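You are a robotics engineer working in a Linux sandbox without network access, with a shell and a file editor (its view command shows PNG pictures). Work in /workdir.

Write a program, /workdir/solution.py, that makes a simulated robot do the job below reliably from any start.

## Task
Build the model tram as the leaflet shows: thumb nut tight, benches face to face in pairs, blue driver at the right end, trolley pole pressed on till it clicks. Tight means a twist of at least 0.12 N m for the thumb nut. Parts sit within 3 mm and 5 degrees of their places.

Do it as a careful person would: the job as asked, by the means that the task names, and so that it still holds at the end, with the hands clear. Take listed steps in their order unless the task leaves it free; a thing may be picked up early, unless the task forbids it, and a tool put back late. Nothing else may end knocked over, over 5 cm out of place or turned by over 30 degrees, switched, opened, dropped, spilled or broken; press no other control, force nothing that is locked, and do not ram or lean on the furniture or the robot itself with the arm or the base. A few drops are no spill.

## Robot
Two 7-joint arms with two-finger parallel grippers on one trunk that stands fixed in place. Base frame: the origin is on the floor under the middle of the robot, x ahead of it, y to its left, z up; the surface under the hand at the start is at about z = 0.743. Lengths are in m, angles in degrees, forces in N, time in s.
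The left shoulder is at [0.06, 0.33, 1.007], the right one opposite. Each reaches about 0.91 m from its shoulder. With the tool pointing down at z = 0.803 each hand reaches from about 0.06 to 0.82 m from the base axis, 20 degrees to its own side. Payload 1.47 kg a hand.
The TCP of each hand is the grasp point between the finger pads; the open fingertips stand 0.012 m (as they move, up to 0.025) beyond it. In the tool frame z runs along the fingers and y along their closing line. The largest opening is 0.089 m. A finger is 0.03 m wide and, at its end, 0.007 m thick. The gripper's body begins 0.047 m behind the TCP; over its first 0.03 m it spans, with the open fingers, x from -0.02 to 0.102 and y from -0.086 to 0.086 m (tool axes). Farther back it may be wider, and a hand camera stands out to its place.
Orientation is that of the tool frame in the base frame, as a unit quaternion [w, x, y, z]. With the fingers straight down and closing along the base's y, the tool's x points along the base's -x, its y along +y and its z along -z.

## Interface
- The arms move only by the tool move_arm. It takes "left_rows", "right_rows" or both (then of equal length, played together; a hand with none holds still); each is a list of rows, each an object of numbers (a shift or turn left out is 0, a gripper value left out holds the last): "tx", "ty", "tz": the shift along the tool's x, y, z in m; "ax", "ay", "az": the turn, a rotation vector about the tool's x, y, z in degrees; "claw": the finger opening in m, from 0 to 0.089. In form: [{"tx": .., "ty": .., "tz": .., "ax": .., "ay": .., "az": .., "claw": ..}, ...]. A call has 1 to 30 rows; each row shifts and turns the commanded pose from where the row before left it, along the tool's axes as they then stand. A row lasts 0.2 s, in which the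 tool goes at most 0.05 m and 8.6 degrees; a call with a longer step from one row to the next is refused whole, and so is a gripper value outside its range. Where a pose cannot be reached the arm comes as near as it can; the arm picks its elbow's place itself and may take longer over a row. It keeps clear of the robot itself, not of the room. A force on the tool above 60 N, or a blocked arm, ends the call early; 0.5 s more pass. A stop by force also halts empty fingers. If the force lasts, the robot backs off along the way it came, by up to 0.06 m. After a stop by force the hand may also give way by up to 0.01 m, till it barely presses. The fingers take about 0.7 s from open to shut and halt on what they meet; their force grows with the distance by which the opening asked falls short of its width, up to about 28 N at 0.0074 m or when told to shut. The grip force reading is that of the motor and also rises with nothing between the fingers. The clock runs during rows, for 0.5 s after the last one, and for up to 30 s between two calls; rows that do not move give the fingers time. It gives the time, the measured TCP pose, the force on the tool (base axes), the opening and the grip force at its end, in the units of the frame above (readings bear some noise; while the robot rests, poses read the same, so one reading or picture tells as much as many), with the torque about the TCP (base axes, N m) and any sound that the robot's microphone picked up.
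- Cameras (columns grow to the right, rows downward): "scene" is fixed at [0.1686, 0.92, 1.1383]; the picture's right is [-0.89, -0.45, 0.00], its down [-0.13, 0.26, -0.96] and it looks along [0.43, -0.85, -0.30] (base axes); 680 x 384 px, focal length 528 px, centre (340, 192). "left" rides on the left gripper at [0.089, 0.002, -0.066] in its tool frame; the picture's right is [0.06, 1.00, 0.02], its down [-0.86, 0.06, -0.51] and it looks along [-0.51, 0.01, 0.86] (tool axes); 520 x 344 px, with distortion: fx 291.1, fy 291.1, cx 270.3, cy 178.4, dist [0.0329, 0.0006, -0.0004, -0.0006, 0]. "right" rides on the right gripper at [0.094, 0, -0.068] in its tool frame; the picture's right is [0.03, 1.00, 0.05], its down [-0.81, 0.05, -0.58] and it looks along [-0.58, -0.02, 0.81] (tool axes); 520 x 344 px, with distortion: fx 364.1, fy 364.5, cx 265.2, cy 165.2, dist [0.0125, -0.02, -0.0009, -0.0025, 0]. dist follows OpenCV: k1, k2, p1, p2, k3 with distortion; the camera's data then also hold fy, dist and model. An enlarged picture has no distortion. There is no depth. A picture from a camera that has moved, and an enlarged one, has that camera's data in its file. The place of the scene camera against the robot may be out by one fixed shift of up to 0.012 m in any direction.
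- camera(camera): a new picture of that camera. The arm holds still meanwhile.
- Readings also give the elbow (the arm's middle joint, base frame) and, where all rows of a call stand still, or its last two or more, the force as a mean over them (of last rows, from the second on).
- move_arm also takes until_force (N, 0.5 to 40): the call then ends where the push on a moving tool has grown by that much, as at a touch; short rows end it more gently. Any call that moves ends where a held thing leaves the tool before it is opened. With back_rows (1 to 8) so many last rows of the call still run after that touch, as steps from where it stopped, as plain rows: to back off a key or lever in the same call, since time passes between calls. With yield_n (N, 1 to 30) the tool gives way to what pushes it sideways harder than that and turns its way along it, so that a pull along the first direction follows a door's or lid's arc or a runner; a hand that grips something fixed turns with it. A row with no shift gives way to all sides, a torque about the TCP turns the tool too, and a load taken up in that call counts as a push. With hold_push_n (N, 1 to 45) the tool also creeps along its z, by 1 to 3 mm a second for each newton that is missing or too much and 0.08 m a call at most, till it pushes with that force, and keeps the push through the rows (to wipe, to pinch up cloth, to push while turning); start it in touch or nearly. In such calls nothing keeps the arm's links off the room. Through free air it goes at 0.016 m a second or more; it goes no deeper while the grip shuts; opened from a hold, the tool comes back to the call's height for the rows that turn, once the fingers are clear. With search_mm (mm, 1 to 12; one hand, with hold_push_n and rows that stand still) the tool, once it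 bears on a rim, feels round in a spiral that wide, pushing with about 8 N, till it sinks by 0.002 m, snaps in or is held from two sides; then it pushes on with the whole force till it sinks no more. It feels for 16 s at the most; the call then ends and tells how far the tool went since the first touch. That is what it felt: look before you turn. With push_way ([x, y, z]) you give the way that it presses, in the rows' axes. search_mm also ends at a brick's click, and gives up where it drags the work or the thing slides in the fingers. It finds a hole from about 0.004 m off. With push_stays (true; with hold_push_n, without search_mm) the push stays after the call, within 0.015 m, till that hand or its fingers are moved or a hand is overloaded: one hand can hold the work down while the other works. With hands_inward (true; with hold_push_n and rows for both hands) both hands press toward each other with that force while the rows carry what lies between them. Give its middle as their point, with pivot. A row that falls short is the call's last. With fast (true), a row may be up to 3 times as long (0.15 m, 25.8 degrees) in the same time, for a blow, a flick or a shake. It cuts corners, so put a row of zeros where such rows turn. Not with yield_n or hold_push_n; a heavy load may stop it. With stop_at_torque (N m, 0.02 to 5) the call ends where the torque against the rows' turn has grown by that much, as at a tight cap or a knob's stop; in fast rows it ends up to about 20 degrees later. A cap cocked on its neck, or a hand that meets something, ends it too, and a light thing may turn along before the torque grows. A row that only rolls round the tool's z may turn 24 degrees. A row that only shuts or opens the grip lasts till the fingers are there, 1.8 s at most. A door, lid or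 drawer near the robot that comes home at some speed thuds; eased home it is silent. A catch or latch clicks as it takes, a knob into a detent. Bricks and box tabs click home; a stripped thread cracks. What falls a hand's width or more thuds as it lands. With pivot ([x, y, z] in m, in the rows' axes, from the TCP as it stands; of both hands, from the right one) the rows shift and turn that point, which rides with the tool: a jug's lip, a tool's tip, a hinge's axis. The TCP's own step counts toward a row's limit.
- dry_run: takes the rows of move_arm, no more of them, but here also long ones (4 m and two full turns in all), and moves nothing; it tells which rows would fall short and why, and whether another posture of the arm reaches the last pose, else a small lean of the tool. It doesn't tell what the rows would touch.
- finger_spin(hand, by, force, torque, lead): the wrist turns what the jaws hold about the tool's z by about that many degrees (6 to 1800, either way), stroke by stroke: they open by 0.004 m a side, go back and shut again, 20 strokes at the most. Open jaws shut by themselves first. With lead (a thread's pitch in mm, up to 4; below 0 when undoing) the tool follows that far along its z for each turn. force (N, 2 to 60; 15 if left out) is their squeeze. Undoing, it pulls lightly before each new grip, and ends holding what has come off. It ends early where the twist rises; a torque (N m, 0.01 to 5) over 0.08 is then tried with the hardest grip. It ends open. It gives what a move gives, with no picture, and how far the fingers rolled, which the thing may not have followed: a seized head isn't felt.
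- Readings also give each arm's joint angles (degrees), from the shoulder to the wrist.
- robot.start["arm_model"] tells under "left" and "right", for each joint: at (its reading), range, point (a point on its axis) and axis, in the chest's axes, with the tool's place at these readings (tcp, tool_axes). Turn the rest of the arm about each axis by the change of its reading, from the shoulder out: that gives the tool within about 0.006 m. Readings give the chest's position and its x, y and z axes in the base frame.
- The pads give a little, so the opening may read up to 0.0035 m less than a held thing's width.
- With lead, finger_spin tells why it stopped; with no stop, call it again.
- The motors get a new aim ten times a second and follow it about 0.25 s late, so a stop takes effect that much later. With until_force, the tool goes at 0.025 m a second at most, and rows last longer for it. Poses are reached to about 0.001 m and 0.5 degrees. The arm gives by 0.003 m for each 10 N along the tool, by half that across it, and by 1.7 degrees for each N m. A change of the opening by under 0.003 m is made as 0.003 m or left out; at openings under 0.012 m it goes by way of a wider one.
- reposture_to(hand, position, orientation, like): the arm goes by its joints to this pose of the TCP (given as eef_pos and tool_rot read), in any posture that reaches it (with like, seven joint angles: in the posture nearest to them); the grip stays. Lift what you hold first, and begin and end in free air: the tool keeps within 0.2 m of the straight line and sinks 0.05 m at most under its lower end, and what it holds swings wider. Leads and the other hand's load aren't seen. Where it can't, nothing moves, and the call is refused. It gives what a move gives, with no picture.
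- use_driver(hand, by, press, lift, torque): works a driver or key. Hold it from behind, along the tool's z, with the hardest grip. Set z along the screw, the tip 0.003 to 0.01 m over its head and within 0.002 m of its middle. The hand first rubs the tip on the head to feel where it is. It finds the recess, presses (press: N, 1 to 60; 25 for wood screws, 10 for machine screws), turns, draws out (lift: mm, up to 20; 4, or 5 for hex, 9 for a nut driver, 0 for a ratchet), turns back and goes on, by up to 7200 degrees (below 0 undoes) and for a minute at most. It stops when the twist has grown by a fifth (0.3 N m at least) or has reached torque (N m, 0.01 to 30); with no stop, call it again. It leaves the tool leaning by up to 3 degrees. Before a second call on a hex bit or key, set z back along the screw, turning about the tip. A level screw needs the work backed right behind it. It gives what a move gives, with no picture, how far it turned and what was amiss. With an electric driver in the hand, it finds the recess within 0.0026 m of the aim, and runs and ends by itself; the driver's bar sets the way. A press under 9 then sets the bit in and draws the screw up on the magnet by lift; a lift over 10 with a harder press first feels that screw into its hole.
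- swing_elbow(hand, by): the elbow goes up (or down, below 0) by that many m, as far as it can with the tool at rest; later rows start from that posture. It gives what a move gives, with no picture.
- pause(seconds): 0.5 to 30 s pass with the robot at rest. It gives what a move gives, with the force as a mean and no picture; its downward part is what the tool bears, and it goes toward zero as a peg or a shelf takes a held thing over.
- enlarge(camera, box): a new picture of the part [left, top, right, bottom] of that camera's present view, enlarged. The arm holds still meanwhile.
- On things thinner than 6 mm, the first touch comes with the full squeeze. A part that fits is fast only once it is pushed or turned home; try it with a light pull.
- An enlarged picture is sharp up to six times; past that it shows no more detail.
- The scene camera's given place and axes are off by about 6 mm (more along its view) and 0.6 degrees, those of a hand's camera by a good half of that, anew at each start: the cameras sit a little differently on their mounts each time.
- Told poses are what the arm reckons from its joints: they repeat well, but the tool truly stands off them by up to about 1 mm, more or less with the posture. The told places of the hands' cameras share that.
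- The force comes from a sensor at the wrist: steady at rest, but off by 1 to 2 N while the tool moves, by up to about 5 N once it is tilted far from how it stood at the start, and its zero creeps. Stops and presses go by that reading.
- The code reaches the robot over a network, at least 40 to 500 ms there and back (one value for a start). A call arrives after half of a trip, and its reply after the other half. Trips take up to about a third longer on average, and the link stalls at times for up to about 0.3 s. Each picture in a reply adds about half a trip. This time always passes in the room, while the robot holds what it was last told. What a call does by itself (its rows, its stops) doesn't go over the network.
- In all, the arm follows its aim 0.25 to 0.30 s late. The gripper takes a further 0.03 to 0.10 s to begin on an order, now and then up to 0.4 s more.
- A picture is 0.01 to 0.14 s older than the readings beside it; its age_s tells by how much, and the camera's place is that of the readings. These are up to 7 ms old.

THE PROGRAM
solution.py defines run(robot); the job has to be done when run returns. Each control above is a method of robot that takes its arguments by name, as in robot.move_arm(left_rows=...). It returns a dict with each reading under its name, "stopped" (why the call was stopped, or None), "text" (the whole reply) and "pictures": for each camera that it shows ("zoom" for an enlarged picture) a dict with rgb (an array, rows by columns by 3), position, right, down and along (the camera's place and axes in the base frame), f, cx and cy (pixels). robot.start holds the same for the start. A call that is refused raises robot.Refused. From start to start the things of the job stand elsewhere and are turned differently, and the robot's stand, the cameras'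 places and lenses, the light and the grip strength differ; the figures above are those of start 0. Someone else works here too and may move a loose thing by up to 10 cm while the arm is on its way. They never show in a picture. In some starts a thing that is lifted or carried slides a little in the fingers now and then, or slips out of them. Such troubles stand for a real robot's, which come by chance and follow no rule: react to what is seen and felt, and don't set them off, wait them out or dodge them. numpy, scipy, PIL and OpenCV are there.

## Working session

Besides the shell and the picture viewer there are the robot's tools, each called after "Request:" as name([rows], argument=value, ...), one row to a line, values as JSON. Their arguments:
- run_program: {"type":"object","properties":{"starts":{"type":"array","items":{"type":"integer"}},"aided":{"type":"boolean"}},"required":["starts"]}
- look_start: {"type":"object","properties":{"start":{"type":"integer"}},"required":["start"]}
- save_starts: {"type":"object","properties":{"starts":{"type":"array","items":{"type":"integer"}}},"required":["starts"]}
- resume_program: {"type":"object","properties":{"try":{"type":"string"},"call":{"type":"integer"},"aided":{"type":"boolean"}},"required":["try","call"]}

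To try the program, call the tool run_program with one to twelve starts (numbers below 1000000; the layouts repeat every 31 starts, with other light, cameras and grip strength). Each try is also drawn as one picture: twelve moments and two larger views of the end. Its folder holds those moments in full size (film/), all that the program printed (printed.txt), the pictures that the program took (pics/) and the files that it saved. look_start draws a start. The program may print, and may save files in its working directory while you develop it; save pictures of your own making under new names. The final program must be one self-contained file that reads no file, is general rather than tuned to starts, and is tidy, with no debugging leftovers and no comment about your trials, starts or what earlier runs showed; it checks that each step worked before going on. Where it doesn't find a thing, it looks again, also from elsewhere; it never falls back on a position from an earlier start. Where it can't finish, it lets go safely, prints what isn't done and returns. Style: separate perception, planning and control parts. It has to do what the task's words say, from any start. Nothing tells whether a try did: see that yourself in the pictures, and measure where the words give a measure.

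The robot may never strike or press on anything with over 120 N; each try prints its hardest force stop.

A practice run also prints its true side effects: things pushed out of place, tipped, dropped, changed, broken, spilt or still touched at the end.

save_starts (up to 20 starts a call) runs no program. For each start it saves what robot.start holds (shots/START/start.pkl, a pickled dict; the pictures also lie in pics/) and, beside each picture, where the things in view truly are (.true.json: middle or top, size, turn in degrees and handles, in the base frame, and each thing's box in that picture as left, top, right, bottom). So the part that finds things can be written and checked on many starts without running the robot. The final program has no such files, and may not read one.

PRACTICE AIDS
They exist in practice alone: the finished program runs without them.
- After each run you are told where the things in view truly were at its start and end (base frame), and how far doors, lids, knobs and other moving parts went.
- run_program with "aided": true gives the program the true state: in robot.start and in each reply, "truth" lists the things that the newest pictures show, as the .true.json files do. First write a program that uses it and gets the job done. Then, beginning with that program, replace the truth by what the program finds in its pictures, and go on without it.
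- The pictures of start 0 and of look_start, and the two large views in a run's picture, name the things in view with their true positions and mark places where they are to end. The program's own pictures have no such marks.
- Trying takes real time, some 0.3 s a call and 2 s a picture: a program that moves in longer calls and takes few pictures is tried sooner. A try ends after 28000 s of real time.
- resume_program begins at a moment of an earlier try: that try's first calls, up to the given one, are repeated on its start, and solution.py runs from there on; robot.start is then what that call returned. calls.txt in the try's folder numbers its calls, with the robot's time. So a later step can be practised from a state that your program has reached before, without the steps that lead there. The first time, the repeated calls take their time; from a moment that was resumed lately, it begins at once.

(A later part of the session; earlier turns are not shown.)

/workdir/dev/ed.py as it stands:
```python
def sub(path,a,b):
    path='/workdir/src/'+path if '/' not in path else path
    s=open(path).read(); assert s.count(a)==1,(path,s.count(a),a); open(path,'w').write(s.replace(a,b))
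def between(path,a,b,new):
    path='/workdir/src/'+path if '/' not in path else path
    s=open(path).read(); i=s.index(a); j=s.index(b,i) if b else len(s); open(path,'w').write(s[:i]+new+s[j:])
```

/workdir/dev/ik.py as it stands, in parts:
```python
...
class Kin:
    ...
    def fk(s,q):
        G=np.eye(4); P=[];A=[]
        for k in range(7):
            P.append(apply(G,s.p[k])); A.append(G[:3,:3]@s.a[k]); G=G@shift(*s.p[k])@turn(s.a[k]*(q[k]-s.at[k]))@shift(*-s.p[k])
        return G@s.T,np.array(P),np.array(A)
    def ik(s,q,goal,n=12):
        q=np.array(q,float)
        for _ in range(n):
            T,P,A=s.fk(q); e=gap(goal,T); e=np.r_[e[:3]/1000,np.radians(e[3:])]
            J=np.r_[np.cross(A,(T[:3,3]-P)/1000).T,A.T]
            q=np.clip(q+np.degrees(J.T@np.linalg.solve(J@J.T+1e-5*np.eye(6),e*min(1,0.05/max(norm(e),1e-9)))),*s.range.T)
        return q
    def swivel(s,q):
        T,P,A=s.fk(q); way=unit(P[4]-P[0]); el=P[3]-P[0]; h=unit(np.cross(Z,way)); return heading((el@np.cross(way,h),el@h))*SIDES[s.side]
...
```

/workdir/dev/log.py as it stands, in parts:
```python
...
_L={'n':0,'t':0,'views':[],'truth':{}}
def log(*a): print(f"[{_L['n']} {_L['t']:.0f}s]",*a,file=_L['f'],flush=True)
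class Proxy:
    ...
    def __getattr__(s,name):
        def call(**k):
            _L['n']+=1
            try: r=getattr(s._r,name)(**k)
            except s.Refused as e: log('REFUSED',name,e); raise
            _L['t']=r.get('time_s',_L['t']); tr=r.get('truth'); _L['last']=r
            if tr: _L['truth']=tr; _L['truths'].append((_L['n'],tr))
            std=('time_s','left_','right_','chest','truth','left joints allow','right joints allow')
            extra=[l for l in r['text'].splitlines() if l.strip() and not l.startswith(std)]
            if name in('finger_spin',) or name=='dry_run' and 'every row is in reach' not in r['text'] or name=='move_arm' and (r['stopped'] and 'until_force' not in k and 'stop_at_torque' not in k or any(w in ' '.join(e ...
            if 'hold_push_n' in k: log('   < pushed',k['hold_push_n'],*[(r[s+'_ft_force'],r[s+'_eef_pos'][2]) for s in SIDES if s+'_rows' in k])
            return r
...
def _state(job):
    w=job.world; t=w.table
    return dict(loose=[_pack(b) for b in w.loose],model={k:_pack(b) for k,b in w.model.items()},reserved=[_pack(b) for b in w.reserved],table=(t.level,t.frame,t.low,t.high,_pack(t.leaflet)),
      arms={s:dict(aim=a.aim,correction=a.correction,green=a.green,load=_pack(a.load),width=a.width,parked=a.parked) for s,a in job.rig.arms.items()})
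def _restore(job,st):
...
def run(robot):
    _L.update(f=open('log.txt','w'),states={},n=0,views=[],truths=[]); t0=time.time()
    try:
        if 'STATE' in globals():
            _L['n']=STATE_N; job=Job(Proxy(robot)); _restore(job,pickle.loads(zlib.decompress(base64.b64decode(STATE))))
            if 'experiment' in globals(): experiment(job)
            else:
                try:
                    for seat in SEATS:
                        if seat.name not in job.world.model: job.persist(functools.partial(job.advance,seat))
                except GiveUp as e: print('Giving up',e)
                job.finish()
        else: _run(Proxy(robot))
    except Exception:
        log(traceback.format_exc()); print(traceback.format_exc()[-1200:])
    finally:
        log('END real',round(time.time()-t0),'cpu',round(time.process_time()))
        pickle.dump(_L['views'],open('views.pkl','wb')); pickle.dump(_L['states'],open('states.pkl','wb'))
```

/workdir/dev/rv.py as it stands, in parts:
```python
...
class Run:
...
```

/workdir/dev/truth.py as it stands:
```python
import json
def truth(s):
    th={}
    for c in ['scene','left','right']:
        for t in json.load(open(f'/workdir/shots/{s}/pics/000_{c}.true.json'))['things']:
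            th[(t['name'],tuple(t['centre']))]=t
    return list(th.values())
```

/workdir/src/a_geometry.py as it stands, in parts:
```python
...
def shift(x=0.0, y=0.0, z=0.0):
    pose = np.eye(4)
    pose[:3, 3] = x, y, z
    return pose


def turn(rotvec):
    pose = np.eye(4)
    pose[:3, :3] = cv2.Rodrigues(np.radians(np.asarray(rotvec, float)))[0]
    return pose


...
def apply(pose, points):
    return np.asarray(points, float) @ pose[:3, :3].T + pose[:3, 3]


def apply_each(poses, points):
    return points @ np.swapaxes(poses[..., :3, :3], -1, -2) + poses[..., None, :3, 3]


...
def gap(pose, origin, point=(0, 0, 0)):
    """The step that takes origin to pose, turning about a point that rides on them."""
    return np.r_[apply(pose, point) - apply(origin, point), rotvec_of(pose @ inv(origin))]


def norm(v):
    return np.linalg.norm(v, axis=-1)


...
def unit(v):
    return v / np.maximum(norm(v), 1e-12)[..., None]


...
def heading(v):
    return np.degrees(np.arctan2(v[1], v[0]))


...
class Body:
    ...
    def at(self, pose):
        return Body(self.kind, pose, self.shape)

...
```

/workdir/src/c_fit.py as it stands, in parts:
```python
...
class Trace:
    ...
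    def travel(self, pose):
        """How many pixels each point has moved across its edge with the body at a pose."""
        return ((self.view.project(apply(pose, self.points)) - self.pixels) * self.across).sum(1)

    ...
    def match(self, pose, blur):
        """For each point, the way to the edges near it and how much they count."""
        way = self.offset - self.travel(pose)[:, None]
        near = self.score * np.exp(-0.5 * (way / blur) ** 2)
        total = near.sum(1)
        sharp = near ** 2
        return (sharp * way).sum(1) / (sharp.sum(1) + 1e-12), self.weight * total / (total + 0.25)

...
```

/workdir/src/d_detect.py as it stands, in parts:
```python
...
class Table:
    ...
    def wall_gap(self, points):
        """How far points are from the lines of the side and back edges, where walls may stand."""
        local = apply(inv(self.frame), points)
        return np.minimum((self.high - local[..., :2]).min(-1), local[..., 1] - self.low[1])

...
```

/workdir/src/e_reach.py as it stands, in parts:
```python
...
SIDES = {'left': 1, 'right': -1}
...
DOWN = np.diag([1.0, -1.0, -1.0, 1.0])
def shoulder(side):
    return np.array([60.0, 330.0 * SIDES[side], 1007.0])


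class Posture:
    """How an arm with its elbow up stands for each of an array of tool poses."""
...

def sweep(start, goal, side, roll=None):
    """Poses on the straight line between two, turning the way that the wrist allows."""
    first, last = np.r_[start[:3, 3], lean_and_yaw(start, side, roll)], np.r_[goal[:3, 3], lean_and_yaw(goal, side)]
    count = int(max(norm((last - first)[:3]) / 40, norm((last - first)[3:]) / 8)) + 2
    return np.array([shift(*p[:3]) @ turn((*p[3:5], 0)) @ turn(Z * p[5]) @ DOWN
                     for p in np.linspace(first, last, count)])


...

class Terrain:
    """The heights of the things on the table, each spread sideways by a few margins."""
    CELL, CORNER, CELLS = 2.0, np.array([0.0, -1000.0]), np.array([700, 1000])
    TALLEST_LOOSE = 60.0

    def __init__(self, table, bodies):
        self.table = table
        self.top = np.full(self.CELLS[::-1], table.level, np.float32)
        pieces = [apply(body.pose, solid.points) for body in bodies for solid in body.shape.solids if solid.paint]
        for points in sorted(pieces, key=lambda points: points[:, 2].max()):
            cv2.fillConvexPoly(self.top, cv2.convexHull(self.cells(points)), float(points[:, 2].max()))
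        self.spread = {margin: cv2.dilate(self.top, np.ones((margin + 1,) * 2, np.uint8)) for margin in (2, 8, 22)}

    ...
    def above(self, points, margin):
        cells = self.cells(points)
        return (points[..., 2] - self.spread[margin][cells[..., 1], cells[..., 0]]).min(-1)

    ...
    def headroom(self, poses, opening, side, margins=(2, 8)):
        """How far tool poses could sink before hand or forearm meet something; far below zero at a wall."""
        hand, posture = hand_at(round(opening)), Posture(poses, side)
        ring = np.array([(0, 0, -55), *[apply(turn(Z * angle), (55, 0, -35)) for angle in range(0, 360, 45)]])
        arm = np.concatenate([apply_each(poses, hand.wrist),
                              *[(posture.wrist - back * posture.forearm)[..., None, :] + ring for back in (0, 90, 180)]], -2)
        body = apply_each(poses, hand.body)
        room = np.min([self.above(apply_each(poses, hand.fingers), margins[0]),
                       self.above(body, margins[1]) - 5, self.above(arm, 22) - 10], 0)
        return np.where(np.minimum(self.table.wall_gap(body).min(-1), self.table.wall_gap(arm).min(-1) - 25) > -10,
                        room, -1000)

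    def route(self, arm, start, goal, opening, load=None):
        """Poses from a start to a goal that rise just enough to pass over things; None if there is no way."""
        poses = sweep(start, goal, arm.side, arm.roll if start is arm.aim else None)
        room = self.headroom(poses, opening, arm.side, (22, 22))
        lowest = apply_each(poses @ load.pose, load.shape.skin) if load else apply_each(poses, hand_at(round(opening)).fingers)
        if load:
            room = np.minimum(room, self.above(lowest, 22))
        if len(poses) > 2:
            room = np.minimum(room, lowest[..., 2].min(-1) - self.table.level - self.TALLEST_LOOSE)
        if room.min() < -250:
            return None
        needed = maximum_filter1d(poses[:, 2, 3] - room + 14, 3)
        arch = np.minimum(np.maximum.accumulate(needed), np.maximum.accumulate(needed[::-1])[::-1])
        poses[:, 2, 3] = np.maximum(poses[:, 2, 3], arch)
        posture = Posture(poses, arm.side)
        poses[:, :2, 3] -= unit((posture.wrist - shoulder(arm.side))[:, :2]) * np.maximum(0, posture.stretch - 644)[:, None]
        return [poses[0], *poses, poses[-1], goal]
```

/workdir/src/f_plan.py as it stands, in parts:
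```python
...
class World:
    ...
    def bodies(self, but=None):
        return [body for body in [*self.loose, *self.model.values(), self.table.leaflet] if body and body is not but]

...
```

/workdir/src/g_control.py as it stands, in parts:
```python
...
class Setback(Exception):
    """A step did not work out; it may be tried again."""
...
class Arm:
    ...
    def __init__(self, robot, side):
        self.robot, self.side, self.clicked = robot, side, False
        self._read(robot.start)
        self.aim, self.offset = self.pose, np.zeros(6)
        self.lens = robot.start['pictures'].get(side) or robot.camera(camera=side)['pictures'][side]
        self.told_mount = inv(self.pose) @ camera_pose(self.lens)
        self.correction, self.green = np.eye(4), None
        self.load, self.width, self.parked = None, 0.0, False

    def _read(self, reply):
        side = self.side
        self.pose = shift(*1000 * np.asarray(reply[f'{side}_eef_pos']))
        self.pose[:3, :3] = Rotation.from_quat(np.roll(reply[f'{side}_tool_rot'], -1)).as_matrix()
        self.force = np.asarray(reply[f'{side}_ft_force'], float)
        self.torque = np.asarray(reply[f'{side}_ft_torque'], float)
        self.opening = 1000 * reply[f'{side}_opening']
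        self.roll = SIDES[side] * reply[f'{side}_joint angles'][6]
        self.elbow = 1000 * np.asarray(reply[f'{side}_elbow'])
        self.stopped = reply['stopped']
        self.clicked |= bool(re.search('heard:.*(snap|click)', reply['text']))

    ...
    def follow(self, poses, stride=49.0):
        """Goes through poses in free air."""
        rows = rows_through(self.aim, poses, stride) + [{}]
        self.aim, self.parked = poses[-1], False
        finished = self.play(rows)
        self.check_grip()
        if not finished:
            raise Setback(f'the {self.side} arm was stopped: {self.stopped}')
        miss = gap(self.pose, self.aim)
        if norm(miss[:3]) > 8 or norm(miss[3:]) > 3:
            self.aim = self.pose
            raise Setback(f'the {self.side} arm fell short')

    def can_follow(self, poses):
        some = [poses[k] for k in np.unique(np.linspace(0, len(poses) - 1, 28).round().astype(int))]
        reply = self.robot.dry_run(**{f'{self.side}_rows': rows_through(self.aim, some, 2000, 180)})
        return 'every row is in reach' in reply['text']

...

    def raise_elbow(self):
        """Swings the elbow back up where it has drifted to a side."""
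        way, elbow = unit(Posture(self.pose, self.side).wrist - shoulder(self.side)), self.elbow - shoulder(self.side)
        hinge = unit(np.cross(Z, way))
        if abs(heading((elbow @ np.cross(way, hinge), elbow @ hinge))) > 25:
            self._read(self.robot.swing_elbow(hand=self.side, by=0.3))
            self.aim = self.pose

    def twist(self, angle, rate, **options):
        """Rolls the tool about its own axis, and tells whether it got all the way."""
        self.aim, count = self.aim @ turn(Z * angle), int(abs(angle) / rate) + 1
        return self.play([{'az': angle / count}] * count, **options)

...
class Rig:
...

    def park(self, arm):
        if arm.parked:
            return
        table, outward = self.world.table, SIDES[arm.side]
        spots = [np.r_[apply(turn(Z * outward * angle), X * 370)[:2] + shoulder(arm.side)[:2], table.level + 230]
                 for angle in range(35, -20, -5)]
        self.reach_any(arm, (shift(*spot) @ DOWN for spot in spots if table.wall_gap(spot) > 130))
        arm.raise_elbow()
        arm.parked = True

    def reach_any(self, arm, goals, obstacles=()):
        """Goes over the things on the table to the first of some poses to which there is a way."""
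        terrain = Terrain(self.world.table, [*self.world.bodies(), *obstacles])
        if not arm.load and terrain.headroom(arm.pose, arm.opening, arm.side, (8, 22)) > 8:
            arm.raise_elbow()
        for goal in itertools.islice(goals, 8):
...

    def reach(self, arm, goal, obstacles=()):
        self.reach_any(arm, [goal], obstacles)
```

```bash
cd /workdir/dev; head -c 600 ../runs/034_start4/calls.txt; cat > ik2.py <<'E'
from ik import *
from rv import *
def canon(K,T,q):
    w=Posture(T,K.side).wrist-shoulder(K.side); like=np.array([-SIDES[K.side]*heading(w),10,0,90,0,80,SIDES[K.side]*Posture(T,K.side).roll])
    q=K.ik(like,T,80)
    for _ in range(15): q=K.ik(q+0.5*(like-q)*(1,0,1,0,1,0,0),T,10)
    return q
def swing_up(K,q):
    T=K.fk(q)[0]
    for _ in range(200):
        s=K.swivel(q)
        if abs(s)<3: break
        Tt,P,A=K.fk(q); J=np.r_[np.cross(A,(Tt[:3,3]-P)/1000).T,A.T]; n=np.linalg.svd(J)[2][-1]*3
        q=min((K.ik(q+k*n,T,2) for k in (1,-1)),key=lambda q:abs(K.swivel(q)))
    return q
for name in sys.argv[1:]:
  R=Run(name)
  for side in SIDES:
    K=Kin(side); way=[]; last=None
    for n,m in R.meta.items():
        A=m['state']['arms'][side]['aim']
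        if last is None or norm(gap(A,last))>20: way.append((n,A)); last=A
    for policy in ('none','swing','repost'):
        q=K.at.copy(); out=[]; acts=0; dev=[0]; sink=[0]
        for n,G in way:
            T=K.fk(q)[0]
            if policy=='swing' and abs(K.swivel(q))>25: q=swing_up(K,q); acts+=1
            if policy=='repost' and (abs(q[2])>50):
                q2=canon(K,T,q); acts+=1; path=np.array([K.fk(q+(q2-q)*t)[0][:3,3]-T[:3,3] for t in np.linspace(0,1,9)]); dev.append(norm(path).max()); sink.append(-path[:,2].min()); q=q2
            for P in sweep(T,G,side,SIDES[side]*q[6]):
                q=K.ik(q,P,6); e=K.fk(q)[1][3]; out.append((SIDES[side]*e[1],K.swivel(q),q[2],e[2],n))
        o=np.array(out); print(name,side,policy,len(way),'acts',acts,'outmost',o[:,0].max().round(),'at',o[o[:,0].argmax(),4],'swivel',o[:,1].min().round(),o[:,1].max().round(),'j3',o[:,2].min().round(),o[:,2].max().round(),'dev',round(max(dev)),round(max(sink)))
E
python3 ik2.py 034_start3 034_start4 034_start5 034_start6
```

```text
1 1.4 s swing_elbow
2 1.5 s dry_run
3 7.7 s move_arm
4 8.5 s move_arm
5 8.6 s dry_run
6 15.2 s move_arm
7 17.8 s move_arm
8 17.9 s enlarge
9 18.6 s dry_run
10 25.0 s move_arm
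11 25.1 s enlarge
12 27.2 s swing_elbow
13 27.3 s dry_run
14 29.5 s move_arm
15 29.6 s enlarge
16 30.2 s dry_run
17 34.2 s move_arm
18 35.0 s move_arm
19 35.0 s dry_run
20 39.0 s move_arm
21 39.1 s enlarge
22 39.6 s dry_run
23 46.0 s move_arm
24 46.0 s enlarge
25 46.5 s dry_run
26 48.8 s move_arm
27 48.8 s enlarge
28 49.1 s dry_run
29 54.9 s move_arm
30 55.0 s enlarge
31 55.2 s dry_run
32 58.4 s move_arm
33 58.4 s enlarge034_start3 left none 82 acts 0 outmost 548.0 at 754.0 swivel -58.0 62.0 j3 -154.0 28.0 dev 0 0
034_start3 left swing 82 acts 6 outmost 452.0 at 136.0 swivel -33.0 38.0 j3 -57.0 68.0 dev 0 0
034_start3 left repost 82 acts 4 outmost 433.0 at 136.0 swivel -24.0 33.0 j3 -58.0 64.0 dev 42 38
034_start3 right none 57 acts 0 outmost 518.0 at 754.0 swivel -16.0 64.0 j3 -168.0 65.0 dev 0 0
034_start3 right swing 57 acts 1 outmost 518.0 at 754.0 swivel -16.0 64.0 j3 -175.0 65.0 dev 0 0
034_start3 right repost 57 acts 3 outmost 507.0 at 210.0 swivel -30.0 44.0 j3 -59.0 65.0 dev 47 12
034_start4 left none 69 acts 0 outmost 530.0 at 381.0 swivel -90.0 61.0 j3 -66.0 121.0 dev 0 0
034_start4 left swing 69 acts 7 outmost 438.0 at 11.0 swivel -37.0 32.0 j3 -53.0 72.0 dev 0 0
034_start4 left repost 69 acts 3 outmost 442.0 at 324.0 swivel -38.0 36.0 j3 -55.0 75.0 dev 52 22
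034_start4 right none 65 acts 0 outmost 498.0 at 774.0 swivel -91.0 46.0 j3 -38.0 149.0 dev 0 0
034_start4 right swing 65 acts 8 outmost 576.0 at 104.0 swivel -67.0 74.0 j3 -38.0 175.0 dev 0 0
034_start4 right repost 65 acts 1 outmost 440.0 at 8.0 swivel -38.0 26.0 j3 -38.0 78.0 dev 58 11
034_start5 left none 74 acts 0 outmost 526.0 at 637.0 swivel -23.0 60.0 j3 -65.0 53.0 dev 0 0
034_start5 left swing 74 acts 3 outmost 415.0 at 571.0 swivel -24.0 31.0 j3 -52.0 53.0 dev 0 0
034_start5 left repost 74 acts 3 outmost 426.0 at 571.0 swivel -25.0 30.0 j3 -55.0 53.0 dev 26 0
034_start5 right none 46 acts 0 outmost 563.0 at 146.0 swivel -62.0 66.0 j3 -38.0 175.0 dev 0 0
034_start5 right swing 46 acts 8 outmost 510.0 at 60.0 swivel -62.0 48.0 j3 -38.0 175.0 dev 0 0
034_start5 right repost 46 acts 3 outmost 468.0 at 146.0 swivel -31.0 59.0 j3 -42.0 65.0 dev 46 38
034_start6 left none 51 acts 0 outmost 406.0 at 14.0 swivel -26.0 25.0 j3 -39.0 70.0 dev 0 0
034_start6 left swing 51 acts 2 outmost 416.0 at 326.0 swivel -26.0 26.0 j3 -46.0 70.0 dev 0 0
034_start6 left repost 51 acts 2 outmost 513.0 at 326.0 swivel -32.0 51.0 j3 -64.0 56.0 dev 58 1
034_start6 right none 70 acts 0 outmost 474.0 at 224.0 swivel -83.0 42.0 j3 -39.0 143.0 dev 0 0
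034_start6 right swing 70 acts 1 outmost 440.0 at 8.0 swivel -19.0 26.0 j3 -50.0 64.0 dev 0 0
034_start6 right repost 70 acts 5 outmost 469.0 at 111.0 swivel -28.0 38.0 j3 -73.0 63.0 dev 38 35
```

```bash
cd /workdir/dev; cat ed.py; cat > /tmp/e.py <<'E'
from ed import *
between('g_control.py','    def raise_elbow(self):','    def twist(self','''    def travel(self, poses):
        """Follows a route leg by leg; on long ways the elbow drifts to a side, and is put back up in between."""
        self.follow(poses[:1])
        for leg in np.array_split(poses, 1 + len(poses) // 15):
            if self._is_askew():
                self._straighten()
            self.follow(leg)

    def _is_askew(self):
        way, elbow = unit(Posture(self.pose, self.side).wrist - shoulder(self.side)), self.elbow - shoulder(self.side)
        hinge = unit(np.cross(Z, way))
        return abs(self.joints[2]) > 40 or abs(heading((elbow @ np.cross(way, hinge), elbow @ hinge))) > 25

    def _straighten(self):
        goal = shift(z=70) @ self.aim
        like = self.joints * (0, 0, 0, 1, 0, 1, 0)
        posture = Posture(goal, self.side)
        like[[0, 6]] = SIDES[self.side] * np.array([-heading(posture.wrist - shoulder(self.side)), posture.roll])
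        with contextlib.suppress(self.robot.Refused):
            self._read(self.robot.reposture_to(
                hand=self.side, position=(goal[:3, 3] / 1000).tolist(), like=like.tolist(),
                orientation=np.roll(Rotation.from_matrix(goal[:3, :3]).as_quat(), 1).tolist()))
            self.aim = self.pose if self.stopped else goal

''')
sub('g_control.py',"""        self.roll = SIDES[side] * reply[f'{side}_joint angles'][6]
""","""        self.joints = np.asarray(reply[f'{side}_joint angles'], float)
        self.roll = SIDES[side] * self.joints[6]
""")
between('g_control.py',"    def park(self, arm):","    def reach(self, arm, goal","""    def park(self, arm):
        if not arm.parked:
            self.reach(arm, waiting_pose(self.world.table, arm.side))
            arm.parked = True

    def reach_any(self, arm, goals, obstacles=()):
        \"\"\"Goes over the things on the table to the first of some poses to which there is a way.\"\"\"
        terrain = Terrain(self.world.table, [*self.world.bodies(), *obstacles])
        for goal in itertools.islice(goals, 8):
            poses = terrain.route(arm, goal)
            if poses and arm.can_follow(poses):
                return arm.travel(poses)
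        raise Setback(f'the {arm.side} arm has no way to its goal')

""")
sub('e_reach.py','''class Terrain:''','''def waiting_pose(table, side):
    """Where a hand waits while the other one works: as far out to its side as walls allow."""
    spots = [np.r_[apply(turn(Z * SIDES[side] * angle), X * 370)[:2] + shoulder(side)[:2], table.level + 230]
             for angle in range(55, -5, -5)]
    return shift(*next((spot for spot in spots if table.wall_gap(spot) > 110), spots[-1])) @ DOWN


class Terrain:''')
sub('e_reach.py','''        self.table = table
        self.top''','''        self.table = table
        self.other_hand = {side: waiting_pose(table, other)[:2, 3] + (20, 0) for side, other in itertools.permutations(SIDES)}
        self.top''')
between('e_reach.py','''        return np.where(np.minimum(self.table.wall_gap(body)''','''        lowest = apply_each(poses @ load''','''        beside = np.min([self.table.wall_gap(body).min(-1) + 10, self.table.wall_gap(arm).min(-1) - 15,
                         *[norm(points[..., :2] - self.other_hand[side]).min(-1) - 115 for points in (body, arm)]], 0)
        return np.where(beside > 0, room, -1000)

    def route(self, arm, goal):
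        """Poses from an arm's present one to a goal that rise just enough to pass over things; None if there is no way."""
        poses, opening, load = sweep(arm.aim, goal, arm.side, arm.roll), arm.opening, arm.load
        room = self.headroom(poses, opening, arm.side, (22, 22))
''')
sub('e_reach.py','far below zero at a wall.','far below zero at a wall or the other hand.')
sub('e_reach.py','def sweep(start, goal, side, roll=None):','def sweep(start, goal, side, roll):')
E
python3 - < /tmp/e.py; grep -n "route(" ../src/*.py; sed -n '/def headroom/,$p' ../src/e_reach.py
```

```text
def sub(path,a,b):
    path='/workdir/src/'+path if '/' not in path else path
    s=open(path).read(); assert s.count(a)==1,(path,s.count(a),a); open(path,'w').write(s.replace(a,b))
def between(path,a,b,new):
    path='/workdir/src/'+path if '/' not in path else path
    s=open(path).read(); i=s.index(a); j=s.index(b,i) if b else len(s); open(path,'w').write(s[:i]+new+s[j:])
../src/e_reach.py:141:    def route(self, arm, goal):
../src/g_control.py:217:            poses = terrain.route(arm, goal)
    def headroom(self, poses, opening, side, margins=(2, 8)):
        """How far tool poses could sink before hand or forearm meet something; far below zero at a wall or the other hand."""
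        hand, posture = hand_at(round(opening)), Posture(poses, side)
        ring = np.array([(0, 0, -55), *[apply(turn(Z * angle), (55, 0, -35)) for angle in range(0, 360, 45)]])
        arm = np.concatenate([apply_each(poses, hand.wrist),
                              *[(posture.wrist - back * posture.forearm)[..., None, :] + ring for back in (0, 90, 180)]], -2)
        body = apply_each(poses, hand.body)
        room = np.min([self.above(apply_each(poses, hand.fingers), margins[0]),
                       self.above(body, margins[1]) - 5, self.above(arm, 22) - 10], 0)
        beside = np.min([self.table.wall_gap(body).min(-1) + 10, self.table.wall_gap(arm).min(-1) - 15,
                         *[norm(points[..., :2] - self.other_hand[side]).min(-1) - 115 for points in (body, arm)]], 0)
        return np.where(beside > 0, room, -1000)

    def route(self, arm, goal):
        """Poses from an arm's present one to a goal that rise just enough to pass over things; None if there is no way."""
        poses, opening, load = sweep(arm.aim, goal, arm.side, arm.roll), arm.opening, arm.load
        room = self.headroom(poses, opening, arm.side, (22, 22))
        lowest = apply_each(poses @ load.pose, load.shape.skin) if load else apply_each(poses, hand_at(round(opening)).fingers)
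        if load:
            room = np.minimum(room, self.above(lowest, 22))
        if len(poses) > 2:
            room = np.minimum(room, lowest[..., 2].min(-1) - self.table.level - self.TALLEST_LOOSE)
        if room.min() < -250:
            return None
        needed = maximum_filter1d(poses[:, 2, 3] - room + 14, 3)
        arch = np.minimum(np.maximum.accumulate(needed), np.maximum.accumulate(needed[::-1])[::-1])
        poses[:, 2, 3] = np.maximum(poses[:, 2, 3], arch)
        posture = Posture(poses, arm.side)
        poses[:, :2, 3] -= unit((posture.wrist - shoulder(arm.side))[:, :2]) * np.maximum(0, posture.stretch - 644)[:, None]
        return [poses[0], *poses, poses[-1], goal]
```

```bash
cd /workdir/dev; cat > /tmp/e.py <<'E'
from ed import *
sub('g_control.py','''        self.follow(poses[:1])
        for leg in np.array_split(poses, 1 + len(poses) // 15):
            if self._is_askew():
                self._straighten()
''','''        for leg in np.array_split(poses, 1 + len(poses) // 15):
            if self._is_askew():
                self.follow(leg[:1])
                self._straighten()
''')
sub('g_control.py','''        if not arm.parked:
            self.reach(arm, waiting_pose(self.world.table, arm.side))
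            arm.parked = True
''','''        goal = waiting_pose(self.world.table, arm.side)
        if norm(gap(arm.aim, goal)) > 10:
            self.reach(arm, goal)
''')
sub('g_control.py','self.load, self.width, self.parked = None, 0.0, False','self.load, self.width = None, 0.0')
sub('g_control.py','self.aim, self.parked = poses[-1], False','self.aim = poses[-1]')
between('e_reach.py','''    def headroom(self''','''        hand, posture =''','''    def headroom(self, poses, opening, side, margins=(2, 8)):
        """How far tool poses could sink before hand or forearm meet something; far below zero where they cannot be."""
        below, beside = self._room(poses, opening, side, margins)
        return np.where(beside > 0, below, -1000)

    def _room(self, poses, opening, side, margins):
        """The room below hand and forearm, and beside them toward the walls and the other hand."""
''')
sub('e_reach.py','''        room = np.min([self.above(apply_each(poses, hand.fingers), margins[0]),
                       self.above(body''','''        below = np.min([self.above(apply_each(poses, hand.fingers), margins[0]),
                        self.above(body''')
sub('e_reach.py','return np.where(beside > 0, room, -1000)','return below, beside')
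sub('e_reach.py','room = self.headroom(poses, opening, arm.side, (22, 22))','room, beside = self._room(poses, opening, arm.side, (22, 22))')
sub('e_reach.py','if room.min() < -250:','if room.min() < -250 or beside.min() < min(0, beside[0]) - 5:')
sub('/workdir/dev/log.py',',parked=a.parked','')
sub('/workdir/dev/log.py',"""            if 'hold_push_n' in k:""","""            if name=='reposture_to': log('   reposture',k['hand'],np.round(k['like']),'from',_L['job'].rig.arms[k['hand']].joints.round(),'to',np.round(r[k['hand']+'_joint angles']),'miss',1000*(np.array(r[k['hand']+'_eef_pos'])-k['position']),extra)
            if 'right_elbow' in r: _L['elbow']=min(_L.get('elbow',0),r['right_elbow'][1])
            if 'hold_push_n' in k:""")
sub('/workdir/dev/log.py',"'cpu',round(time.process_time()))","'cpu',round(time.process_time()),'elbow',_L.get('elbow'))")
E
python3 - < /tmp/e.py; cd ..; grep -n "side\|rack" runs/034_start5/log.txt | cut -c1-170 | head -60; tail -25 runs/034_start5/log.txt | cut -c1-170
```

```text
51:[122 192s]     note rack [579. 507. 738.] 83 [-0. -0.  1.]
52:[122 192s]     note side [601. 504. 766.] 83 [-0. -0.  1.]
279:[567 951s]     fit _fit_or_forget side q=0.76 n=845 [-0.93 -0.02 -0.34  0.   -0.   -0.05]
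280:[567 951s]     mark side 0.053128082
281:[567 951s]     fit _read_mark side q=0.78 n=843 [ 0.22 -0.04 -0.23  0.   -0.   -0.  ]
282:[567 951s] PLAN near side left side [600. 504. 765.] cost 0.0 w4 lean 0 seat
283:[571 957s]     fit _fit_or_forget side q=0.72 n=518 [-0.78 -0.25 -0.    0.    0.    0.17]
285:[579 970s]     fit check_load side q=0.69 n=359 [ 0.21 -0.48 -0.02 -0.03  0.01  0.09]
286:[579 970s]     fit check_load side q=0.73 n=335 [  2.32  -0.02 -10.5    1.13  -1.4    0.08]
288:[582 975s]     fit check_load side q=0.70 n=355 [-0.1   0.1  -0.02 -0.05 -0.16  0.13]
289:[582 975s]     fit check_load side q=0.71 n=348 [ 0.44  0.17 -2.79  0.11 -0.58  0.2 ]
294:[586 986s]   HEIGHT near side -0.06 F [-0.6 -0.4 -0.1] T [ 0.01 -0.09  0.01] off [-0.01  0.66 -0.06]
296:[589 989s]     fit <genexpr> side q=0.66 n=622 [ 0.03  0.77 -0.13 -0.   -0.   -0.12]
297:[589 989s]     fit <genexpr> side q=0.66 n=610 [-0.02  0.78 -0.31  0.02  0.01 -0.12]
[567 951s]     fit _fit_or_forget side q=0.76 n=845 [-0.93 -0.02 -0.34  0.   -0.   -0.05]
[567 951s]     mark side 0.053128082
[567 951s]     fit _read_mark side q=0.78 n=843 [ 0.22 -0.04 -0.23  0.   -0.   -0.  ]
[567 951s] PLAN near side left side [600. 504. 765.] cost 0.0 w4 lean 0 seat
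[571 957s]     fit _fit_or_forget side q=0.72 n=518 [-0.78 -0.25 -0.    0.    0.    0.17]
[575 964s]   grasp 4.0/4 [ 0.34  0.   -0.81  0.    0.1   0.  ] [-0.5 -0.3 -0.3]
[579 970s]     fit check_load side q=0.69 n=359 [ 0.21 -0.48 -0.02 -0.03  0.01  0.09]
[579 970s]     fit check_load side q=0.73 n=335 [  2.32  -0.02 -10.5    1.13  -1.4    0.08]
[579 970s]     fit line_up floor q=0.79 n=451 [ 0.11  0.11 -0.27  0.   -0.   -0.17]
[582 975s]     fit check_load side q=0.70 n=355 [-0.1   0.1  -0.02 -0.05 -0.16  0.13]
[582 975s]     fit check_load side q=0.71 n=348 [ 0.44  0.17 -2.79  0.11 -0.58  0.2 ]
[582 975s]     fit line_up floor q=0.72 n=342 [ 0.24  0.11 -0.13 -0.   -0.    0.01]
[584 979s]     felt True 3.44 above goal; xy [ 0.11 -0.15] F [ 0.9 -0.3 -0.2]
[585 985s]     slipped in: F [-0.6 -1.  -1. ] at [-0.43  0.65  0.13]
[586 986s]     felt True 4.93 above goal; xy [-0.34  0.22] F [-0.6 -0.4 -0.1]
[586 986s]   HEIGHT near side -0.06 F [-0.6 -0.4 -0.1] T [ 0.01 -0.09  0.01] off [-0.01  0.66 -0.06]
[589 989s]     fit _is_seated floor q=0.77 n=549 [ 0.08 -0.43  0.05 -0.   -0.    0.08]
[589 989s]     fit <genexpr> side q=0.66 n=622 [ 0.03  0.77 -0.13 -0.   -0.   -0.12]
[589 989s]     fit <genexpr> side q=0.66 n=610 [-0.02  0.78 -0.31  0.02  0.01 -0.12]
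[601 1006s]     note stray [571. 615. 745.] 79 [0. 0. 1.]
[620 1037s]     note stray [550. 592. 749.] 81 [0. 0. 1.]
[624 1044s]     note tray [413. 551. 737.] 74 [ 0. -0.  1.]
[642 1079s]    < move_arm the right forearm leant on something, up to 26 N | stops so far: 1, the hardest at 75 N
[646 1085s]    < move_arm the right forearm leant on something, up to 23 N | stops so far: 1, the hardest at 75 N
[649 1089s] END real 1049 cpu 63
```

```bash
cd /workdir/dev; grep -n "note" ../runs/034_start5/log.txt | cut -c1-100 | head -50; python3 rv.py 034_start5 122 567 592-603
```

```text
41:[110 173s]     note plinth [622. 175. 766.] 16 [-0.  0.  1.]
42:[110 173s]     note box [573. 245. 742.] 102 [ 0. -0.  1.]
43:[111 173s]     note cab [615. -30. 762.] 88 [-0. -0.  1.]
44:[112 173s]     note peg [ 725. -107.  741.] 130 [-0.  0.  1.]
45:[113 173s]     note bench [505.  49. 748.] 38 [ 0. -0.  1.]
46:[114 173s]     note bench [468. -71. 748.] -99 [0. 0. 1.]
47:[115 173s]     note pole [ 623. -106.  742.] -153 [0.2  0.98 0.04]
48:[116 173s]     note passenger [ 680. -250.  753.] 16 [ 0. -0.  1.]
49:[116 173s]     note nut [ 757. -256.  740.] 33 [-0. -0.  1.]
50:[117 173s]     note driver [ 486. -123.  753.] 3 [ 0. -0.  1.]
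51:[122 192s]     note rack [579. 507. 738.] 83 [-0. -0.  1.]
52:[122 192s]     note side [601. 504. 766.] 83 [-0. -0.  1.]
53:[123 192s]     note truck [615. 350. 747.] 143 [ 0. -0.  1.]
54:[124 192s]     note wheelset [369. 370. 745.] 51 [-0.  0.  1.]
55:[125 192s]     note box [727. 455. 742.] 52 [ 0. -0.  1.]
56:[129 201s]     note floor [435. 319. 738.] 78 [-0.  0.  1.]
57:[130 201s]     note roof [584. 664. 749.] 6 [0. 0. 1.]
58:[137 215s]     note cab [ 460. -263.  762.] 111 [-0.  0.  1.]
59:[138 215s]     note bench [ 406. -107.  748.] 158 [-0. -0.  1.]
60:[139 215s]     note wheelset [ 563. -242.  745.] 146 [0. 0. 1.]
61:[140 215s]     note bench [800. -73. 748.] -26 [ 0. -0.  1.]
86:[191 304s]     note wheelset [ 520. -200.  745.] -120 [0. 0. 1.]
144:[285 464s]     note nut [560. -80. 740.] -150 [0. 0. 1.]
223:[474 797s]     note bench [680.  40. 748.] 90 [0. 0. 1.]
298:[601 1006s]     note stray [571. 615. 745.] 79 [0. 0. 1.]
299:[620 1037s]     note stray [550. 592. 749.] 81 [0. 0. 1.]
300:[624 1044s]     note tray [413. 551. 737.] 74 [ 0. -0.  1.]
```

View /workdir/dev/v/a.png

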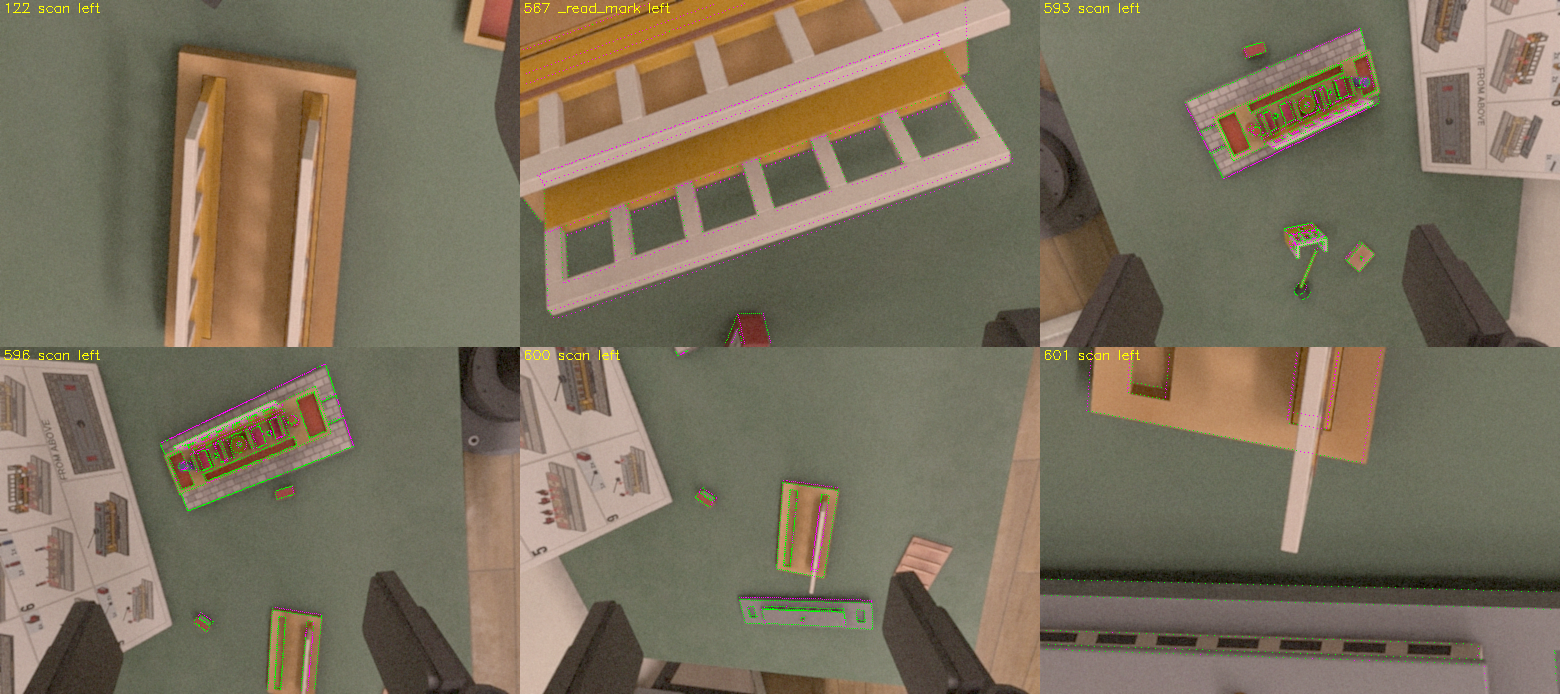

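```bash
cd /workdir/dev; grep -v "check_load\|settled\|note\|spun" ../runs/034_start6/log.txt | cut -c1-170 | sed -n '14,75p'; python3 - <<'E'
from truth import truth
for t in truth(6): print(t['name'],t['centre'],t['foot_top_z'],t['yaw'])
E
```

```text
[45 75s] CAL right 746.79 [-0.28 -5.61  0.99  0.4   0.52  0.04]
[50 85s]     fit _calibrate floor q=0.90 n=1040 [-4.07 -9.09 -5.86  0.   -0.    0.16]
[50 85s]     fit _calibrate floor q=0.90 n=1051 [-0.01 -0.1   0.07  0.74 -0.26  0.  ]
[53 88s]     fit _calibrate floor q=0.73 n=1098 [-2.43 -1.6  -0.43 -0.   -0.    0.08]
[53 88s]     fit _calibrate floor q=0.72 n=1094 [ 0.01  0.01 -0.01 -0.05 -0.15  0.01]
[56 92s]     fit _calibrate floor q=0.86 n=1123 [ 0.67  0.74 -0.39 -0.   -0.   -0.07]
[56 92s]     fit _calibrate floor q=0.87 n=1128 [ 0.09  0.08 -0.06 -0.43 -2.35 -0.01]
[59 96s]     fit _calibrate floor q=0.70 n=1076 [-2.35  2.91 -0.3  -0.    0.   -0.02]
[59 96s]     fit _calibrate floor q=0.70 n=1075 [ 0.33 -0.33  0.76 -0.44 -0.02  0.16]
[62 100s]     fit _calibrate floor q=0.90 n=1050 [ 1.4  -0.02  0.52 -0.    0.    0.  ]
[62 100s]     fit _calibrate floor q=0.91 n=1052 [ 0.02  0.16  0.19 -0.5   1.77  0.  ]
[65 103s]     fit _calibrate floor q=0.87 n=1154 [ 2.03  1.05 -0.08 -0.    0.    0.16]
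[65 103s]     fit _calibrate floor q=0.87 n=1155 [-0.18  0.01  0.4  -0.21  0.58 -0.11]
[65 103s] CAL left 747.09 [-0.89 -2.28 -3.29 -0.45 -0.12 -0.13]
[65 103s] TABLE -4.5 [383.04 -30.15] [   0.   -641.56] [759.06 668.49] [940.68 -27.17 874.44]
[120 187s]     fit _fit_or_forget plinth q=0.77 n=1327 [ 0.77  1.93 -0.15 -0.    0.    0.04]
[120 187s]     mark plinth 0.004494401
[120 187s]     fit _read_mark plinth q=0.78 n=1327 [ 0.08  0.02 -0.14 -0.    0.    0.  ]
[120 187s] PLAN None left plinth [672.  17. 779.] cost 0.6 w20 lean 0 [580. -20. 747.]
[124 196s]     fit _fit_or_forget plinth q=0.74 n=817 [-0.84  0.13  0.09  0.    0.   -0.15]
[128 202s]   grasp 20.0/20 [-0.12  0.   -0.17  0.   -0.31  0.  ] [ 1.  -0.1  0.3]
[134 212s]     felt True 4.91 above goal; xy [ 0.28 -0.68] F [ 0.3 -0.4 -6.7]
[136 214s] PLAN left wheelset right wheelset [ 553. -327.  758.] cost 6.2 w21.8 lean 0 [ 600. -320.  758.]
[142 227s]     fit _fit_or_forget wheelset q=0.63 n=548 [ 1.15  0.8  -0.28  0.   -0.   -0.01]
[146 234s]   grasp 21.6/21.8 [-0.23  0.    0.34 -0.   -0.21  0.  ] [0.2 0.2 0. ]
[152 242s]     felt True 4.45 above goal; xy [ 0.03 -0.2 ] F [ 0.2  0.3 -0.2]
[154 245s] PLAN left wheelset right wheelset [ 600. -320.  758.] cost 0.0 w52 lean 0 seat
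[158 252s]     fit _fit_or_forget wheelset q=0.71 n=641 [-0.9  -1.15 -0.84  0.   -0.   -0.92]
[162 260s]   grasp 51.9/52 [ 0.44  0.   -0.26  0.    0.24  0.  ] [0.  0.3 0.1]
[167 267s]     fit line_up plinth q=0.82 n=1035 [-0.56 -1.31 -1.87 -0.    0.   -0.85]
[171 272s]     fit line_up plinth q=0.81 n=699 [-0.14 -0.27  0.02 -0.    0.    0.07]
[174 278s]     felt True 6.43 above goal; xy [ 0.36 -0.11] F [ 0.   0.  -0.1]
[174 278s]   HEIGHT left wheelset 1.44 F [ 0.   0.  -0.1] T [-0.06  0.03  0.02] off [-0.1  -0.4   1.44]
[177 281s]     fit _is_seated plinth q=0.78 n=226 [ 0.04  0.43  0.14 -0.    0.    0.1 ]
[177 281s]     fit <genexpr> wheelset q=0.86 n=493 [ 0.28 -0.59  0.34  0.    0.    0.13]
[177 281s]     fit <genexpr> wheelset q=0.87 n=492 [ 0.24 -0.57  0.35 -0.26  0.33 -0.08]
[177 281s] PLAN right wheelset right wheelset [ 466. -238.  758.] cost 6.7 w21.8 lean 0 [ 600. -320.  758.]
[181 288s]     fit _fit_or_forget wheelset q=0.64 n=530 [ 1.28 -1.11 -0.25 -0.   -0.    0.12]
[185 295s]   grasp 21.6/21.8 [-0.19  0.   -0.08  0.    0.12 -0.  ] [0.1 0.3 0.2]
[191 306s]     felt True 4.36 above goal; xy [0.34 0.5 ] F [0.5 0.3 0.5]
[193 309s] PLAN right wheelset right wheelset [ 600. -320.  758.] cost 0.0 w52 lean 0 seat
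[198 316s]     fit _fit_or_forget wheelset q=0.68 n=629 [ 2.48  0.04 -0.47  0.   -0.   -1.05]
[202 323s]   grasp 51.9/52 [ 0.47  0.    0.37  0.   -0.16  0.  ] [0.2 0.  0.4]
[207 330s]     fit line_up plinth q=0.83 n=916 [-0.17 -0.39 -0.59 -0.    0.   -0.02]
[211 335s]     fit line_up plinth q=0.78 n=501 [-0.14 -0.83  0.34 -0.    0.   -0.08]
[214 341s]     felt True 6.44 above goal; xy [0.34 0.66] F [0.3 0.2 0.7]
[214 341s]   HEIGHT right wheelset 1.45 F [0.3 0.2 0.7] T [-0.03  0.03  0.02] off [ 0.61 -0.2   1.45]
[217 344s]     fit _is_seated plinth q=0.73 n=168 [ 0.24  0.79 -0.05  0.    0.    0.06]
[217 344s]     fit <genexpr> wheelset q=0.81 n=488 [ 0.26 -0.78  0.58  0.    0.    1.16]
[217 344s]     fit <genexpr> wheelset q=0.82 n=486 [ 0.33 -0.71  0.66  0.95 -0.46  1.5 ]
[217 344s] PLAN truck left truck [486. 225. 760.] cost 0.0 w50 lean 0 seat
[224 355s]     fit _fit_or_forget truck q=0.86 n=692 [ 0.29  0.62 -0.06  0.    0.    0.12]
[228 362s]   grasp 50.0/50 [ 0.13  0.   -0.17  0.   -0.11  0.  ] [-0.2 -0.5  0.1]
[232 369s]     fit line_up plinth q=0.71 n=431 [ 0.3   0.77 -0.02  0.    0.    0.37]
[235 374s]     fit line_up plinth q=0.74 n=287 [ 0.57  0.02 -0.33 -0.    0.   -0.04]
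[238 378s]     felt True 30.61 above goal; xy [-0.11 -0.05] F [-0.1 -0.5  0.3]
[238 378s]   HEIGHT truck 25.61 F [-0.1 -0.5  0.3] T [0.09 0.04 0.  ] off [-0.13  0.17 25.61]
[242 384s]     felt True 30.21 above goal; xy [0.13 0.35] F [-0.3 -0.4  0.4]
[242 384s]   HEIGHT truck 25.21 F [-0.3 -0.4  0.4] T [0.1  0.01 0.  ] off [-0.01  0.32 25.21]
[246 389s]     felt True 31.21 above goal; xy [ 0.75 -0.33] F [-0.4 -0.7  0.7]
[246 389s]   HEIGHT truck 26.21 F [-0.4 -0.7  0.7] T [ 0.11 -0.01  0.  ] off [-0.22 -1.31 26.21]
[250 398s]     felt True 7.41 above goal; xy [-0.35 -0.39] F [-0.3 -0.7  0.9]
cobbled plinth [0.671, 0.017, 0.779] [0.747, 0.811] 129.0
wheelset [0.553, -0.327, 0.758] [0.747, 0.769] 141.0
wheelset [0.466, -0.238, 0.758] [0.747, 0.769] -96.0
tram truck [0.486, 0.225, 0.76] [0.747, 0.773] -45.0
tram floor [0.453, 0.041, 0.751] [0.747, 0.755] -96.0
tram bench [0.551, -0.418, 0.761] [0.747, 0.776] 98.0
tram bench [0.613, 0.443, 0.761] [0.747, 0.776] 123.0
tram bench [0.521, -0.279, 0.761] [0.747, 0.776] -100.0
tram bench [0.441, -0.186, 0.761] [0.747, 0.776] -87.0
driver figure [0.686, -0.25, 0.766] [0.747, 0.786] -170.0
passenger figure [0.403, -0.264, 0.766] [0.747, 0.786] 9.0
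tram side [0.599, 0.271, 0.779] [0.751, 0.807] -89.0
tram side [0.643, 0.272, 0.779] [0.751, 0.807] 91.0
tram cab [0.562, -0.208, 0.775] [0.747, 0.803] -32.0
tram cab [0.5, -0.368, 0.775] [0.747, 0.803] -26.0
tram roof [0.734, 0.31, 0.762] [0.747, 0.778] -91.0
```

```bash
cd /workdir/dev; cat > /tmp/e.py <<'E'
from rv import *
for name in ('034_start3','034_start4','034_start5','034_start6'):
    R=Run(name); out=[]
    for l in open(R.dir+'/log.txt'):
        m=re.match(r'\[(\d+) .*HEIGHT (.*) (-?\d+\.\d+) F',l)
        if m and float(m[3])<3:
            n=max(k for k in R.meta if k<int(m[1])); n2=min([k for k in R.meta if k>int(m[1])] or [n]); st=R.meta[n2]['state']; d=st['model']['plinth'][1][2,3]-st['table'][0]
            if not out or out[-1][0]!=m[2]: out.append((m[2],R.meta[n]['side'][0],float(m[3]),d))
    print(name,' '.join(f'{a[-6:]}:{s}:{h:.1f}/{d:.1f}' for a,s,h,d in out)); h,d=np.array([o[2:] for o in out]).T; print('  sd h',h.std(),'mean',h.mean(),'anchored',(h+d).std(),(h+d).mean())
E
python3 - < /tmp/e.py; tail -12 ../runs/034_start6/log.txt | cut -c1-200
```

```text
034_start3 eelset:r:0.9/0.1 eelset:l:1.1/0.3 truck:l:-0.7/0.2 floor:r:0.0/-0.1 ench 1:r:0.2/-0.1 ench 2:r:0.3/0.0 ench 3:l:0.8/-0.6 ench 4:r:-0.3/-0.0 driver:l:0.3/-0.7 senger:l:0.3/-0.3 r side:l:0.0/-0.2 r side:l:-0.1/-0.2 ht cab:l:-0.1/0.1 ft cab:r:-0.4/0.3 roof:l:-0.2/0.0 on box:l:-0.9/-0.2 on box:l:-0.8/-0.1 y pole:l:0.6/-0.2
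  sd h 0.5625723547429146 mean 0.061111111111111144 anchored 0.5866570552501079 -0.04705496781564303
034_start4 eelset:r:1.1/0.2 eelset:l:0.5/0.7 truck:l:-1.0/0.8 floor:l:-0.9/0.4 ench 1:r:0.4/-0.1 ench 2:r:0.2/-0.5 ench 3:l:0.5/-0.5 ench 4:r:0.7/-0.5 driver:l:-0.1/-0.5 senger:l:-0.5/0.3 r side:l:-0.4/-0.0 r side:l:-0.4/-0.2 ht cab:r:0.5/-0.6 ft cab:r:-0.0/-0.1 roof:l:0.1/-0.1 on box:r:-0.5/-0.1 on box:r:-0.7/0.1 y pole:r:0.3/-0.1
  sd h 0.5651179817819757 mean -0.00833333333333332 anchored 0.5504135050830046 -0.06070140939726923
034_start5 eelset:l:1.1/-0.4 eelset:l:0.5/0.1 truck:l:-0.3/-0.2 floor:l:-0.5/-0.4 ench 1:l:0.9/-0.8 ench 2:l:0.6/-0.8 ench 3:l:0.1/-1.0 ench 4:l:0.7/-0.7 driver:l:-0.4/-1.0 senger:r:-0.1/-0.1 r side:l:-0.1/-0.3
  sd h 0.5199698020475058 mean 0.22636363636363638 anchored 0.6039211387376072 -0.27415522564456374
034_start6 eelset:r:1.4/-1.9 eelset:r:1.4/-2.0 truck:l:2.4/-2.4 floor:l:1.8/-1.7 ench 1:l:0.2/-0.5 ench 2:r:1.3/-2.3 ench 3:r:0.9/-2.4 ench 4:r:2.0/-2.7 driver:r:1.6/-2.6 senger:r:1.8/-2.5 r side:l:0.7/-1.1 r side:l:-0.4/-0.3 ht cab:r:0.4/-1.9 ft cab:r:0.6/-1.7 roof:l:1.0/-1.0 on box:r:-0.6/-2.2
  sd h 0.8216893801796394 mean 1.0237500000000002 anchored 0.6978464403842246 -0.7845316734313881
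[783 1246s]     fit line_up roof q=0.92 n=506 [-0.01 -1.23 -0.92 -0.    0.   -0.47]
[787 1250s]     fit check_load box q=0.88 n=975 [-0.82 -0.35  0.93 -0.07  0.58 -0.08]
[787 1250s]     fit check_load box q=0.92 n=977 [-1.78 -0.26  1.88 -0.22  1.03 -0.25]
[787 1250s]     fit line_up roof q=0.88 n=207 [ 0.14 -0.18 -0.27 -0.    0.    0.06]
[789 1255s]     felt True 4.75 above goal; xy [ 0.16 -0.1 ] F [-0.1  0.2  0.6]
[790 1260s]     slipped in: F [-0.1  0.1  0.2] at [0.09 0.07 0.35]
[791 1262s]     felt True 4.45 above goal; xy [-0.09 -0.07] F [-0.1 -0.2  0.8]
[791 1262s]   HEIGHT right destination box -0.55 F [-0.1 -0.2  0.8] T [-0.04  0.04  0.03] off [ 0.09  0.07 -0.55]
[794 1264s]     fit _is_seated roof q=0.77 n=310 [-0.09 -0.31 -0.69  0.   -0.   -0.12]
[794 1264s]     fit <genexpr> box q=0.97 n=444 [ 0.37  0.28  0.69 -0.    0.    0.09]
[794 1264s]     fit <genexpr> box q=0.97 n=442 [ 0.37  0.38  0.88 -0.32  0.12  0.04]
[798 1273s] END real 1327 cpu 70
```

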